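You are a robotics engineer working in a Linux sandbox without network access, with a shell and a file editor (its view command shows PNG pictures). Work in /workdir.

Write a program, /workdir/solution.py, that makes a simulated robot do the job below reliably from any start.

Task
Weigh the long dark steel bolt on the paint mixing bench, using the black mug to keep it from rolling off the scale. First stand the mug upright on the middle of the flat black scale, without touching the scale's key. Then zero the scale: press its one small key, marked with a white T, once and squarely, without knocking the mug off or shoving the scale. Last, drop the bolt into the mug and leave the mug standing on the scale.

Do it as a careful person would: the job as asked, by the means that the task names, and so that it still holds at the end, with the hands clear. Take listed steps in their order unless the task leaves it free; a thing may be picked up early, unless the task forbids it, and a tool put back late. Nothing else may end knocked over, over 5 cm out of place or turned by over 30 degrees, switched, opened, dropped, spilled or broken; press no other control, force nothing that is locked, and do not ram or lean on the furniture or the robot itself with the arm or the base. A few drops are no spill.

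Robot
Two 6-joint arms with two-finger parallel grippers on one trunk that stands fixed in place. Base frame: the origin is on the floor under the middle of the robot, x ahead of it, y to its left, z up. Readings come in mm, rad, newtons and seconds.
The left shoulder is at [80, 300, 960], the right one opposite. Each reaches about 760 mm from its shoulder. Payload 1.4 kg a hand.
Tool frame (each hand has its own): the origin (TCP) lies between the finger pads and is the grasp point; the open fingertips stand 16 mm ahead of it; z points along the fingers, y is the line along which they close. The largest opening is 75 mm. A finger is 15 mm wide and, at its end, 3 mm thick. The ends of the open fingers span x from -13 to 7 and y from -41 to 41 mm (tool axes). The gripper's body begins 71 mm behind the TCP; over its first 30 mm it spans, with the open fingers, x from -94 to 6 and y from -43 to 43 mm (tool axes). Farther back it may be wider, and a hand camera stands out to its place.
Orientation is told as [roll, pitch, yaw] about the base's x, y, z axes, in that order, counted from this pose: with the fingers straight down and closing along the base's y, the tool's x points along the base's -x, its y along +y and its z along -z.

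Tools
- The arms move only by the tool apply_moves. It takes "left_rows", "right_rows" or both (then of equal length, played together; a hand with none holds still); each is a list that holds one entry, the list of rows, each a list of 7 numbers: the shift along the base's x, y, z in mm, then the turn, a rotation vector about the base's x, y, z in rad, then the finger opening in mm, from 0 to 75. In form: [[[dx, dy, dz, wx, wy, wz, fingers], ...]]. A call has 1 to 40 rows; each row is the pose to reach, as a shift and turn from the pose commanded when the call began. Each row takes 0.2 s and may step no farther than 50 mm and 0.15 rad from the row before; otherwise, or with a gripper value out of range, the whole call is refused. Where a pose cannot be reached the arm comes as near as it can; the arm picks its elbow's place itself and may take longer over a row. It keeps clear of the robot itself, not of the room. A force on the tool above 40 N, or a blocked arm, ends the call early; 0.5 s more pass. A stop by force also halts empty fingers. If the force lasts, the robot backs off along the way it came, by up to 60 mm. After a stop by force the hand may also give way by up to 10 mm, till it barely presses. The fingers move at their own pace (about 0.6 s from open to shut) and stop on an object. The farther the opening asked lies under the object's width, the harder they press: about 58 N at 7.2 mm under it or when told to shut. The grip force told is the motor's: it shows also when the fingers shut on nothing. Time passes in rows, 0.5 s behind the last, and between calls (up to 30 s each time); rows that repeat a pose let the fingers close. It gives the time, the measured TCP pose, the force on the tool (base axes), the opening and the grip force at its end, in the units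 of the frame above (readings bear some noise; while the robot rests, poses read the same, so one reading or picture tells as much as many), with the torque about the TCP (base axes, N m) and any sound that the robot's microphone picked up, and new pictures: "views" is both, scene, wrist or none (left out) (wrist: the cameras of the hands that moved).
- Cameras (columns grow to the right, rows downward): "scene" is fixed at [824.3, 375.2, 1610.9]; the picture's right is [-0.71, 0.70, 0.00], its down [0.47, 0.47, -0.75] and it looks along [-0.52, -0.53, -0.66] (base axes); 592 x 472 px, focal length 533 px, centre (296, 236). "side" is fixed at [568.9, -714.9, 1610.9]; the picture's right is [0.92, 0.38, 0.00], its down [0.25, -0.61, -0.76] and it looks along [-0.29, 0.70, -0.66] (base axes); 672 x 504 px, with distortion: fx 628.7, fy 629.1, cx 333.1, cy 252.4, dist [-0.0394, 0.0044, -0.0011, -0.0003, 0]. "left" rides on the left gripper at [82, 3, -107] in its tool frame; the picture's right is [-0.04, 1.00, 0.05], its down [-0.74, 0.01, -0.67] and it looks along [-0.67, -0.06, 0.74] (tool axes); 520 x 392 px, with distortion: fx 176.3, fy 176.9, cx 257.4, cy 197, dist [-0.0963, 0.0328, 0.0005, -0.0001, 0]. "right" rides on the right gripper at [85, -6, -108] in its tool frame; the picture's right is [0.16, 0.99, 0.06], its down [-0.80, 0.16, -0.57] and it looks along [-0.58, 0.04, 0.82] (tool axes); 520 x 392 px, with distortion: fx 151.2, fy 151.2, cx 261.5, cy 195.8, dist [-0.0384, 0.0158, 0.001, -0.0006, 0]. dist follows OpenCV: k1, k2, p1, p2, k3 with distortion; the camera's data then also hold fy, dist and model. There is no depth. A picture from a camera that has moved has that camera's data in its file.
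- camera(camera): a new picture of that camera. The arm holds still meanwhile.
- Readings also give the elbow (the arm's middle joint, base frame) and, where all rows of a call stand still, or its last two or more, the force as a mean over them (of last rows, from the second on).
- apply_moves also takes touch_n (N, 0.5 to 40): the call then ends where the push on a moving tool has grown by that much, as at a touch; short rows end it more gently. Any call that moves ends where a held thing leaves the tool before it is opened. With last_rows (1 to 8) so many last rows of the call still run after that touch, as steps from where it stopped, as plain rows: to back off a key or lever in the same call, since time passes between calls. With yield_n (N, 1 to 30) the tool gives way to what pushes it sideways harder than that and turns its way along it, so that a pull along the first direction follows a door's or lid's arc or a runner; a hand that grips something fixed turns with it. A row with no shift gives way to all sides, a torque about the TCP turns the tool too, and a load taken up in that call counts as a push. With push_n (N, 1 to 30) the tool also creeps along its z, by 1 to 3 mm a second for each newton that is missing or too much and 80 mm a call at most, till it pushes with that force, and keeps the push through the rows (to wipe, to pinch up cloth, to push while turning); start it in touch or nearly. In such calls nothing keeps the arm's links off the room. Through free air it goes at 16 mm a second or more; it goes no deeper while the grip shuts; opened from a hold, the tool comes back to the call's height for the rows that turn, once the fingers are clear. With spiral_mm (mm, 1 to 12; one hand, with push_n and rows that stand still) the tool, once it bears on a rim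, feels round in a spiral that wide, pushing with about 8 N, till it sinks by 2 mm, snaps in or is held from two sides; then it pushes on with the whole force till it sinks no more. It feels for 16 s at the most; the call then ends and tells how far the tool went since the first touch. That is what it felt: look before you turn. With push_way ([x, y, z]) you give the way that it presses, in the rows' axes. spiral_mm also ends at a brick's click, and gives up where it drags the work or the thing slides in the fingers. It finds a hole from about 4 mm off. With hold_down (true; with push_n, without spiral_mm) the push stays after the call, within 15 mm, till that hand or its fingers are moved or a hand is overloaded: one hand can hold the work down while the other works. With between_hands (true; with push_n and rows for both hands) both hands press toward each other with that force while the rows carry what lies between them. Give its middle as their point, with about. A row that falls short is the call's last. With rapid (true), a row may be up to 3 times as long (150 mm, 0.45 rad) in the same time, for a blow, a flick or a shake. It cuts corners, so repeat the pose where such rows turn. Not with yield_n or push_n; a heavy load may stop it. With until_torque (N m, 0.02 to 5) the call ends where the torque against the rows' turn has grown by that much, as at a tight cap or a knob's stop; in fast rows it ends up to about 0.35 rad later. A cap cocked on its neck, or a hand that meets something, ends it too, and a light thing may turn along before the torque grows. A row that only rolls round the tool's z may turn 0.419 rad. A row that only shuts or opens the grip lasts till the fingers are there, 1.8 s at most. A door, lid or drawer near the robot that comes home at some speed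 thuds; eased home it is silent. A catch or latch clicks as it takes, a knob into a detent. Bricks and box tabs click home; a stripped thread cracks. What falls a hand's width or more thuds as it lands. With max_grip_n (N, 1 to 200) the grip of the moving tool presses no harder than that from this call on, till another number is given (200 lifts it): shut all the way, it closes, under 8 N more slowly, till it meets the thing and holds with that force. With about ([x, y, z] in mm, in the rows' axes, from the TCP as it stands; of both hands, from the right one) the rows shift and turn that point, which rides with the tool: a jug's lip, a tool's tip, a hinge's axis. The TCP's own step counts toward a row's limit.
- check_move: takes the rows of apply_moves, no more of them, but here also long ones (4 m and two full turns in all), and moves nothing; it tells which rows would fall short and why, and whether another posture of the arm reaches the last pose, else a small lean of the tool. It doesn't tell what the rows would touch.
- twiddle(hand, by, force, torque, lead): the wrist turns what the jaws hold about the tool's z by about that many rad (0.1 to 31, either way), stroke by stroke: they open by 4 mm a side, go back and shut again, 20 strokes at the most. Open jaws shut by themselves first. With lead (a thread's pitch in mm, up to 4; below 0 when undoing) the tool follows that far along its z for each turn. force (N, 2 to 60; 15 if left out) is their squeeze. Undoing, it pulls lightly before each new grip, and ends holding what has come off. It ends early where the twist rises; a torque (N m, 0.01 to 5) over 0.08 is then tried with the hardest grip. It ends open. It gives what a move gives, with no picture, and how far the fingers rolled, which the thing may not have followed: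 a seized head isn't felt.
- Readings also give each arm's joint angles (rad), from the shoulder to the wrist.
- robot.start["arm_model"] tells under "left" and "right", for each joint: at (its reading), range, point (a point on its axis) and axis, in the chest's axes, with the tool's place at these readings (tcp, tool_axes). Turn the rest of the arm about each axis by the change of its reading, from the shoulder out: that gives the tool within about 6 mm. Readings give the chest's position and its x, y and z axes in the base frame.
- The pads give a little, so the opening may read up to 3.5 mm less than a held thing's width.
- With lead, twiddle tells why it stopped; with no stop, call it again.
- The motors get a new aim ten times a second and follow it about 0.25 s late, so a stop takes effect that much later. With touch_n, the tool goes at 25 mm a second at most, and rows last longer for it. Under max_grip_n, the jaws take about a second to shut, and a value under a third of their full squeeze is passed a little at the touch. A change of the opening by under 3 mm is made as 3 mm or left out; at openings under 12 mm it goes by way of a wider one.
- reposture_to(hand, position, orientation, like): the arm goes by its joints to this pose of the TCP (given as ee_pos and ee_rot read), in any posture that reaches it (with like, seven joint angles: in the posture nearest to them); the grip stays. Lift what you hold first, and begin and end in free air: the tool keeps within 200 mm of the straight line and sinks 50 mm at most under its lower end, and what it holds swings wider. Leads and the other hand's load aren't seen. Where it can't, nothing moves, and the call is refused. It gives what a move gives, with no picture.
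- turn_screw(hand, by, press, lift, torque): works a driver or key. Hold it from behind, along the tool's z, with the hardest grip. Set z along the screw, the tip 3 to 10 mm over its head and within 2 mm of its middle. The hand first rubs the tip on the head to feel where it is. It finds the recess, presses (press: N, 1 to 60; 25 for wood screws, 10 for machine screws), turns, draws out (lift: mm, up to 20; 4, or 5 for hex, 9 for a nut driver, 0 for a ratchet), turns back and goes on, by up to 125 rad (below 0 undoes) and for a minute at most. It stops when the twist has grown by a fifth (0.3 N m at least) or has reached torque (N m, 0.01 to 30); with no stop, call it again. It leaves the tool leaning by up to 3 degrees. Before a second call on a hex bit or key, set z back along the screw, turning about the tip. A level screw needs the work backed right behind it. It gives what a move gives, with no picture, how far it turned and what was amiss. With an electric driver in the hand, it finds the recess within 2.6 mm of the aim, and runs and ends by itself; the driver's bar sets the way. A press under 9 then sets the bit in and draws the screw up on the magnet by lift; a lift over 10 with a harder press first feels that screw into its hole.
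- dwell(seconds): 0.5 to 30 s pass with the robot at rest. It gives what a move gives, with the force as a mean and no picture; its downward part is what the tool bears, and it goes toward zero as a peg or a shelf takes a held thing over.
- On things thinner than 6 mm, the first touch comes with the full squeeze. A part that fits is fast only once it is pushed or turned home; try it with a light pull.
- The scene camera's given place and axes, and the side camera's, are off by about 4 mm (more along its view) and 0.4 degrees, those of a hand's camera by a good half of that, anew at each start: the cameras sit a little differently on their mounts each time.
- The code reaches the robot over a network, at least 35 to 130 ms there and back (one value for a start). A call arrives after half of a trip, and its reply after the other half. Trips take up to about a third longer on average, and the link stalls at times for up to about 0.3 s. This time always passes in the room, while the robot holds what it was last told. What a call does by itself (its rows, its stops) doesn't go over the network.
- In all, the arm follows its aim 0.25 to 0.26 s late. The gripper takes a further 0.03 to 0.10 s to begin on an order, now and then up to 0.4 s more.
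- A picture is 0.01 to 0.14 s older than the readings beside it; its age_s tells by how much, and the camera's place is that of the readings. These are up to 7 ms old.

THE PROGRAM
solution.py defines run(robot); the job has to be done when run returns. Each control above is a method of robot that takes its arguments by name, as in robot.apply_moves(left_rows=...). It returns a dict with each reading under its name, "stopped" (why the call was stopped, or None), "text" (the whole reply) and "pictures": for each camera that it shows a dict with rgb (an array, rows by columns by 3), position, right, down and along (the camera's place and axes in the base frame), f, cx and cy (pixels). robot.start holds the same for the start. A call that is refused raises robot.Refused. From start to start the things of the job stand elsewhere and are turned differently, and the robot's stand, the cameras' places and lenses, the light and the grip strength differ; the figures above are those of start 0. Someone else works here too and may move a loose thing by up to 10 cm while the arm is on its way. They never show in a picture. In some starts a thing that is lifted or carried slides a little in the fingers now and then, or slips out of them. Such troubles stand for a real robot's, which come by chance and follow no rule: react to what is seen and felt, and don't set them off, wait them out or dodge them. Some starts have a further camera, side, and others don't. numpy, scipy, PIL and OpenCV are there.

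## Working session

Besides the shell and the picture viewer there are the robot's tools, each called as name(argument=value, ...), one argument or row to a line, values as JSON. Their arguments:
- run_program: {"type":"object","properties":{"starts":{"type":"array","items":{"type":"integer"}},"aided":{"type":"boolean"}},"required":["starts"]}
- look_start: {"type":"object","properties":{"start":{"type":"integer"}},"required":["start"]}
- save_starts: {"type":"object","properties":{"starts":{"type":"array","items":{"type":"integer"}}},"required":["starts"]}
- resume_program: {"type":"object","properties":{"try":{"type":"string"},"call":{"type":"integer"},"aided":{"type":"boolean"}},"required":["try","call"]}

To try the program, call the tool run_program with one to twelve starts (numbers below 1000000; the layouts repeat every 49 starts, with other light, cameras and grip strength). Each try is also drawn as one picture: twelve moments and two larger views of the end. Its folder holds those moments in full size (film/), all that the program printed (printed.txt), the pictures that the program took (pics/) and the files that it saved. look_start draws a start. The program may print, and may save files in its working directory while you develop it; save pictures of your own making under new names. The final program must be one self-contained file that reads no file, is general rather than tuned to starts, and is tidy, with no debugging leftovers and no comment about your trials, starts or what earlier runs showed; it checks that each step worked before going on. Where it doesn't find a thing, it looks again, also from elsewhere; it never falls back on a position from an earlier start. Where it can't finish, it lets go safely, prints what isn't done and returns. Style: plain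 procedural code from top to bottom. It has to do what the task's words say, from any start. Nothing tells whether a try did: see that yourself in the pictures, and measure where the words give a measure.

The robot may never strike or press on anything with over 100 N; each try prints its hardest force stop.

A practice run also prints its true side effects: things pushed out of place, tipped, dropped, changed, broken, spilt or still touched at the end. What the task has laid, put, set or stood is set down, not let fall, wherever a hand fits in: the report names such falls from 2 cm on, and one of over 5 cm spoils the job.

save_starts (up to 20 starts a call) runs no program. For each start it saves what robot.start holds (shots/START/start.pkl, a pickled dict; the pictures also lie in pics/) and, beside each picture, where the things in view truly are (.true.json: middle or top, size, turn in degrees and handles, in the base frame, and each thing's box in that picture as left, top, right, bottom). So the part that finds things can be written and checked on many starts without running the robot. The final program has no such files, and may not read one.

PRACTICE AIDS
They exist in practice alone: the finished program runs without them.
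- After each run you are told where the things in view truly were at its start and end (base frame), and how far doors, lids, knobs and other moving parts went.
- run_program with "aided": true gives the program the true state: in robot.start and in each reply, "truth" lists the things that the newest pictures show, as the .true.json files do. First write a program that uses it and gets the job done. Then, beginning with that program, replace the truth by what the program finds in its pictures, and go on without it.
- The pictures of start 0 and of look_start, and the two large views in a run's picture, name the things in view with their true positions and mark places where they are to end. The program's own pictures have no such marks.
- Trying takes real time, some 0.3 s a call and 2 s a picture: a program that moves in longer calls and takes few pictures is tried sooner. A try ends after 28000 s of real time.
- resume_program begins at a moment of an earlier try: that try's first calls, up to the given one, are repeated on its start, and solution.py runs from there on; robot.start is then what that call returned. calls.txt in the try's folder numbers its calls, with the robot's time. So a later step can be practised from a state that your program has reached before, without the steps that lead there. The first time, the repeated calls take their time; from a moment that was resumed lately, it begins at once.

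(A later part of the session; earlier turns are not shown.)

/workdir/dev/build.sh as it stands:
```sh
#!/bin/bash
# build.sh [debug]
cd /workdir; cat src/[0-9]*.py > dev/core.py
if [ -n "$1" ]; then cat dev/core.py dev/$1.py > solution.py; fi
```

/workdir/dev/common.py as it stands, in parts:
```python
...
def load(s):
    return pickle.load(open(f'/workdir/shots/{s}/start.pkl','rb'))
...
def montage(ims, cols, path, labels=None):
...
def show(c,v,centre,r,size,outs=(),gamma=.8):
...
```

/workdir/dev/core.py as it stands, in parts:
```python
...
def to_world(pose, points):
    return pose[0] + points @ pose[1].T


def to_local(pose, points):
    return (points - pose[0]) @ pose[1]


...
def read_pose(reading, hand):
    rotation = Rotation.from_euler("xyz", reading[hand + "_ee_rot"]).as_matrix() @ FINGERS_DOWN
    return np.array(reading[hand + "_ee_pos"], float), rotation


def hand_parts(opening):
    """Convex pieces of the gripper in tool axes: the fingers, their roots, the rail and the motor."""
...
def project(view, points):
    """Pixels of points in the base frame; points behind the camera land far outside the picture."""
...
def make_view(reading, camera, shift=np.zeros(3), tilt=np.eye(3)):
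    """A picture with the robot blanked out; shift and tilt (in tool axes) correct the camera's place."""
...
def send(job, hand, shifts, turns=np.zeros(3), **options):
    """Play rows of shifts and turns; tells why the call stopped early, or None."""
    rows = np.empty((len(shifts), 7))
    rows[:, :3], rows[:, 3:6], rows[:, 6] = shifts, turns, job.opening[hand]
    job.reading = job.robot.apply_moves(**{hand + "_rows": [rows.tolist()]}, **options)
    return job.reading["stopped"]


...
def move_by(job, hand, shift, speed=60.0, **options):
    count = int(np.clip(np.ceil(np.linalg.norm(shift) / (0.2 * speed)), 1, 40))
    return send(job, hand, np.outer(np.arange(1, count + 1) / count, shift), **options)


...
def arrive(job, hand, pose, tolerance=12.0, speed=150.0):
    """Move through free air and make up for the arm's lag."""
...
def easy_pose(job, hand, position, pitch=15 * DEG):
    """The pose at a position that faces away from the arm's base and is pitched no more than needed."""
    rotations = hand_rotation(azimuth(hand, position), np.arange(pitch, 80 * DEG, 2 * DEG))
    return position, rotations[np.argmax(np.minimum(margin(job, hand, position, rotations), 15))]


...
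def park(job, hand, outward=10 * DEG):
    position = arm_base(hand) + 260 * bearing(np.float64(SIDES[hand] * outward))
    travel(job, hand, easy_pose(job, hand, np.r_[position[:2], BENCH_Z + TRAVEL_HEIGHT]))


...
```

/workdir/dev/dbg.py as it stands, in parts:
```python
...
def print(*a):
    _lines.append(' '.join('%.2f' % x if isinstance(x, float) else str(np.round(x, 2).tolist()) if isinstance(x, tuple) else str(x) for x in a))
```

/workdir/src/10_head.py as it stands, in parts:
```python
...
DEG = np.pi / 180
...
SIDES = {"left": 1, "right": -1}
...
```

View /workdir/view/a.png

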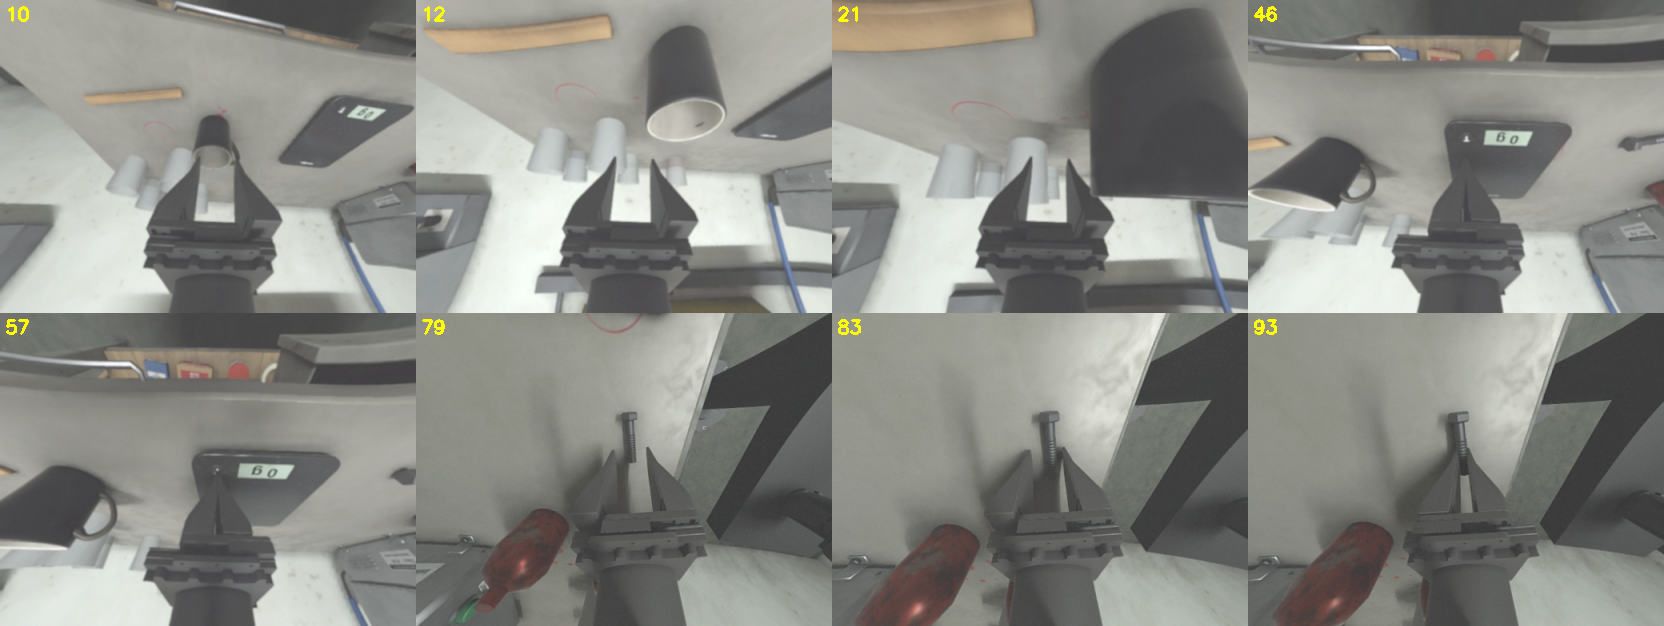

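```bash
cd /workdir/dev; cat > m9.py <<'EOF'
from common import *
import core as c
L=pickle.load(open('../runs/004_start19/log.pkl','rb'))
ims=[]
for i,h in ((12,'right'),(73,'left'),(83,'left'),(93,'left')):
    rd={**L[i-1][2],**L[i][2]}; v=c.make_view(rd,h); P=c.read_pose(rd,h)
    print(i,c.to_local(P,v['eye']),P[1].T@v['axes'][:,2], rd['taken'])
    ce=c.to_world(P,np.array([0,0,0.])); r=55;size=420
    o=show(c,v,ce,r,size,gamma=.6); u=c.project(v,ce)
    for part in c.hand_parts(rd[h+'_gripper_width'])[:2]:
        for q in c.project(v,c.to_world(P,part)): cv2.circle(o,tuple(np.round((q-u+r)*size/2/r).astype(int)),2,(0,255,0),-1)
    ims.append(o)
for h in c.SIDES:
    rd=L[0][2]; v=c.make_view(rd,h); P=c.read_pose(rd,h); print(h,c.to_local(P,v['eye']),P[1].T@v['axes'][:,2])
montage(ims,4,'/workdir/view/a.png')
EOF
python3 m9.py
```

```text
12 [  87.25   -5.77 -111.56] [-0.58  0.04  0.82] 
73 [  81.93    4.23 -112.33] [-0.65 -0.04  0.76] 
83 [  81.72    4.41 -112.19] [-0.65 -0.04  0.76] 
93 [  81.94    4.35 -111.86] [-0.65 -0.04  0.76] 
left [  81.77    4.08 -112.1 ] [-0.65 -0.04  0.76]
right [  87.43   -5.52 -111.37] [-0.58  0.05  0.82]
```

View /workdir/view/a.png

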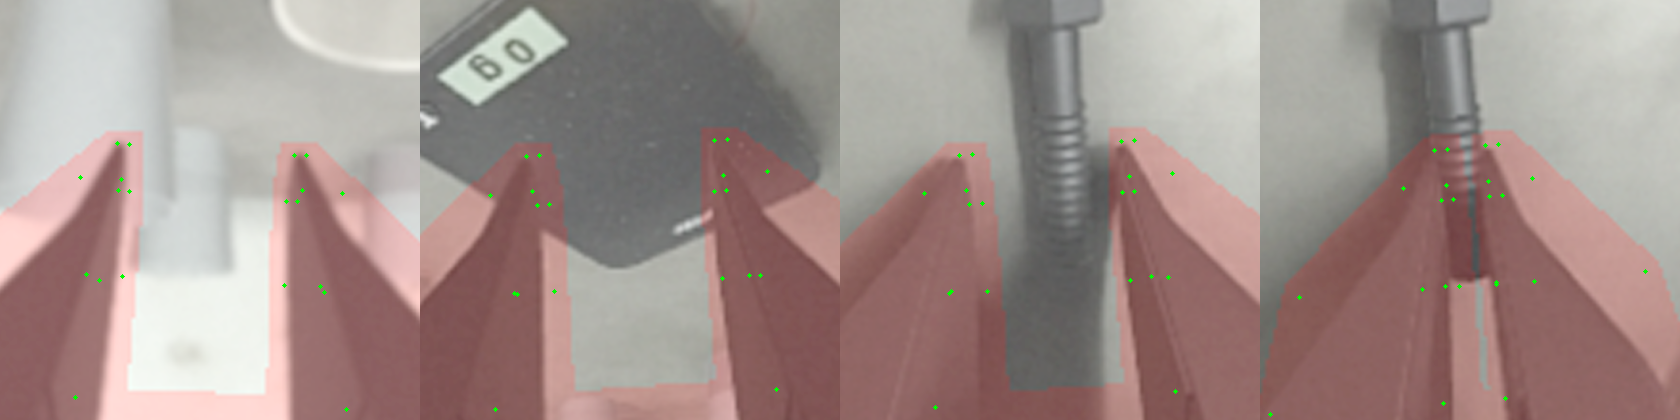

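```bash
cd /workdir/dev; cat > exp1.py <<'EOF'

def run(robot):
    job = SimpleNamespace(robot=robot, reading=robot.start, scale=None,
                          shift={camera: np.zeros(3) for camera in robot.start["pictures"]},
                          tilt={hand: np.eye(3) for hand in SIDES}, opening={hand: 40.0 for hand in SIDES})
    h='right'; park(job,h)
    for pos,pitch in (([550,15,1030],48),([480,-120,1030],35)):
        arrive(job,h,easy_pose(job,h,np.array(pos,float),pitch*DEG))
        z=lambda: round(job.reading[h+'_ee_pos'][2]-1030,1)
        out=[z()]
        for _ in range(6): job.reading=robot.dwell(seconds=0.7); out.append(z())
        print('X dwell',out)
        for d,n,rep in ((-1,20,1),(1,20,1),(-3,7,3),(3,7,3)):
            out=[]
            for _ in range(n): send(job,h,np.array([d*Z]*rep)); out.append(z())
            print('X step',d,out); out=[]
            for _ in range(3): job.reading=robot.dwell(seconds=0.7); out.append(z())
            print('X dwell',out)
        for t in (2,4,7):
            z0=z(); s=move_by(job,h,-40*Z,20,touch_n=t); print('X touch',t,z0,z(),s); move_by(job,h,-z()*Z); print('X back',z())
EOF
cat exp1.py dbg.py > tmp.py; ./build.sh tmp
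```

```text
(no output)
```

run_program(
  starts=[17],
  aided=true,
)

```text
start 17: the program ran to its end; ended at 176 s after 160 calls; force stops 0; side effects: none; picture: runs/005_start17/film.png
truly, at the start (base frame, mm): mug middle [604.0, -243.0, 932.0], turned 89.0 degrees; kitchen scale pan top [577.0, 73.0, 902.0], turned -94.0 degrees; kitchen scale tare button middle [469.0, 26.0, 903.0], slid to -0.0 (shut 0.0, open 2.0); twelve mm long bolt middle [535.0, 322.0, 893.0], turned 61.0 degrees; stirring stick middle [449.0, -267.0, 888.0], turned -121.0 degrees; spray gun cup middle [511.0, 426.0, 942.0], turned -142.0 degrees; mixing bench right drawer middle [540.0, -130.0, 745.0], slid to 27.8 (shut 0.0, open 336.0); kitchen scale middle [559.0, 74.0, 893.0], turned -94.0 degrees; mixing bench middle drawer middle [616.0, 489.0, 745.0], slid to 0.0 (shut 0.0, open 336.0); spray gun cup middle [679.0, 473.0, 942.0], turned -150.0 degrees; engine enamel tin middle [558.0, 627.0, 933.0], turned -65.0 degrees; mixing cup middle [710.0, -422.0, 939.0], turned -53.0 degrees
truly, at the end (base frame, mm): mug middle [604.0, -243.0, 932.0], turned 89.0 degrees; kitchen scale pan top [577.0, 73.0, 902.0], turned -94.0 degrees; kitchen scale tare button middle [469.0, 26.0, 903.0], slid to -0.0 (shut 0.0, open 2.0); twelve mm long bolt middle [535.0, 322.0, 893.0], turned 61.0 degrees; stirring stick middle [449.0, -267.0, 888.0], turned -121.0 degrees; spray gun cup middle [511.0, 426.0, 942.0], turned -142.0 degrees; kitchen scale middle [559.0, 74.0, 893.0], turned -94.0 degrees; mixing bench right drawer middle [540.0, -130.0, 745.0], slid to 27.8 (shut 0.0, open 336.0); mixing cup middle [771.0, -255.0, 939.0], turned -82.0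 degrees; mixing cup middle [710.0, -422.0, 939.0], turned -53.0 degrees; mixing bench middle drawer middle [616.0, 489.0, 745.0], slid to 0.0 (shut 0.0, open 336.0); cup of red base coat middle [850.0, -6.0, 939.0], turned -47.0 degrees; spray gun cup middle [679.0, 473.0, 942.0], turned -150.0 degrees; engine enamel tin middle [558.0, 627.0, 933.0], turned -65.0 degrees; cup of grey primer middle [827.0, -371.0, 939.0], turned -95.0 degrees
truly, parts that move: kitchen scale tare button slides from 0 (shut) to 2 (open) mm: -0 at the start, -0 to -0 on the way, -0 at the end; mixing bench right drawer slides from 0 (shut) to 336 (open) mm: 27.8 at the start, 27.8 to 27.8 on the way, 27.8 at the end; mixing bench middle drawer slides from 0 (shut) to 336 (open) mm: 0 at the start, 0 to 0 on the way, 0 at the end
```

```bash
cd /workdir; grep ^X runs/*start17/trace.txt
```

```text
X dwell [7.4, 7.5, 7.5, 7.5, 7.5, 7.5, 7.5]
X step -1 [7.6, 5.7, 4.6, 2.9, 0.9, -1.3, -4.6, -5.5, -5.5, -6.2, -8.6, -8.5, -12.2, -13.5, -15.3, -14.9, -19.4, -19.4, -21.7, -21.6]
X dwell [-21.5, -21.5, -21.5]
X step 1 [-21.3, -21.4, -21.5, -21.6, -21.4, -19.2, -19.0, -14.5, -12.8, -12.1, -10.2, -9.7, -7.3, -7.3, -1.9, 1.9, 4.8, 5.5, 6.9, 6.9]
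X dwell [6.8, 6.8, 6.9]
X step -3 [6.9, -0.1, -6.6, -12.7, -16.0, -21.8, -24.7]
X dwell [-24.7, -24.7, -24.7]
X step 3 [-24.8, -21.0, -15.8, -11.8, -2.7, 3.2, 4.2]
X dwell [4.2, 4.2, 4.2]
X touch 2 4.20 2.90 stopped in row 2 (right hand): the force on the tool changed by as much as was asked; the commanded pose now lies on the row's line, as far along as the tool got
X back 1.50
X touch 4 1.50 -2.30 stopped in row 2 (right hand): the force on the tool changed by as much as was asked; the commanded pose now lies on the row's line, as far along as the tool got
X back 2.10
X touch 7 2.10 -0.90 stopped in row 2 (right hand): the force on the tool changed by as much as was asked; the commanded pose now lies on the row's line, as far along as the tool got
X back 1.40
X dwell [-1.5, -1.6, -1.6, -1.6, -1.6, -1.6, -1.6]
X step -1 [-1.6, -4.7, -4.8, -6.2, -6.5, -8.0, -9.2, -10.5, -11.7, -11.7, -13.2, -13.3, -14.3, -15.3, -16.7, -17.0, -19.4, -20.6, -20.7, -21.5]
X dwell [-21.5, -21.5, -21.5]
X step 1 [-21.5, -21.5, -21.4, -21.1, -20.0, -19.8, -19.0, -17.9, -16.7, -15.2, -15.2, -12.6, -11.5, -11.3, -8.9, -9.0, -7.0, -7.0, -4.3, -1.4]
X dwell [-1.4, -1.4, -1.4]
X step -3 [-1.4, -4.9, -9.9, -12.3, -16.5, -20.8, -23.3]
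X dwell [-23.3, -23.3, -23.3]
X step 3 [-23.6, -20.3, -17.4, -14.2, -9.5, -5.2, -1.5]
X dwell [-1.5, -1.5, -1.5]
X touch 2 -1.50 -1.30 stopped in row 2 (right hand): the force on the tool changed by as much as was asked; the commanded pose now lies on the row's line, as far along as the tool got
X back -1.30
X touch 4 -1.30 -2.70 stopped in row 2 (right hand): the force on the tool changed by as much as was asked; the commanded pose now lies on the row's line, as far along as the tool got
X back -0.90
X touch 7 -0.90 -3.10 stopped in row 3 (right hand): the force on the tool changed by as much as was asked; the commanded pose now lies on the row's line, as far along as the tool got
X back 1.20
```

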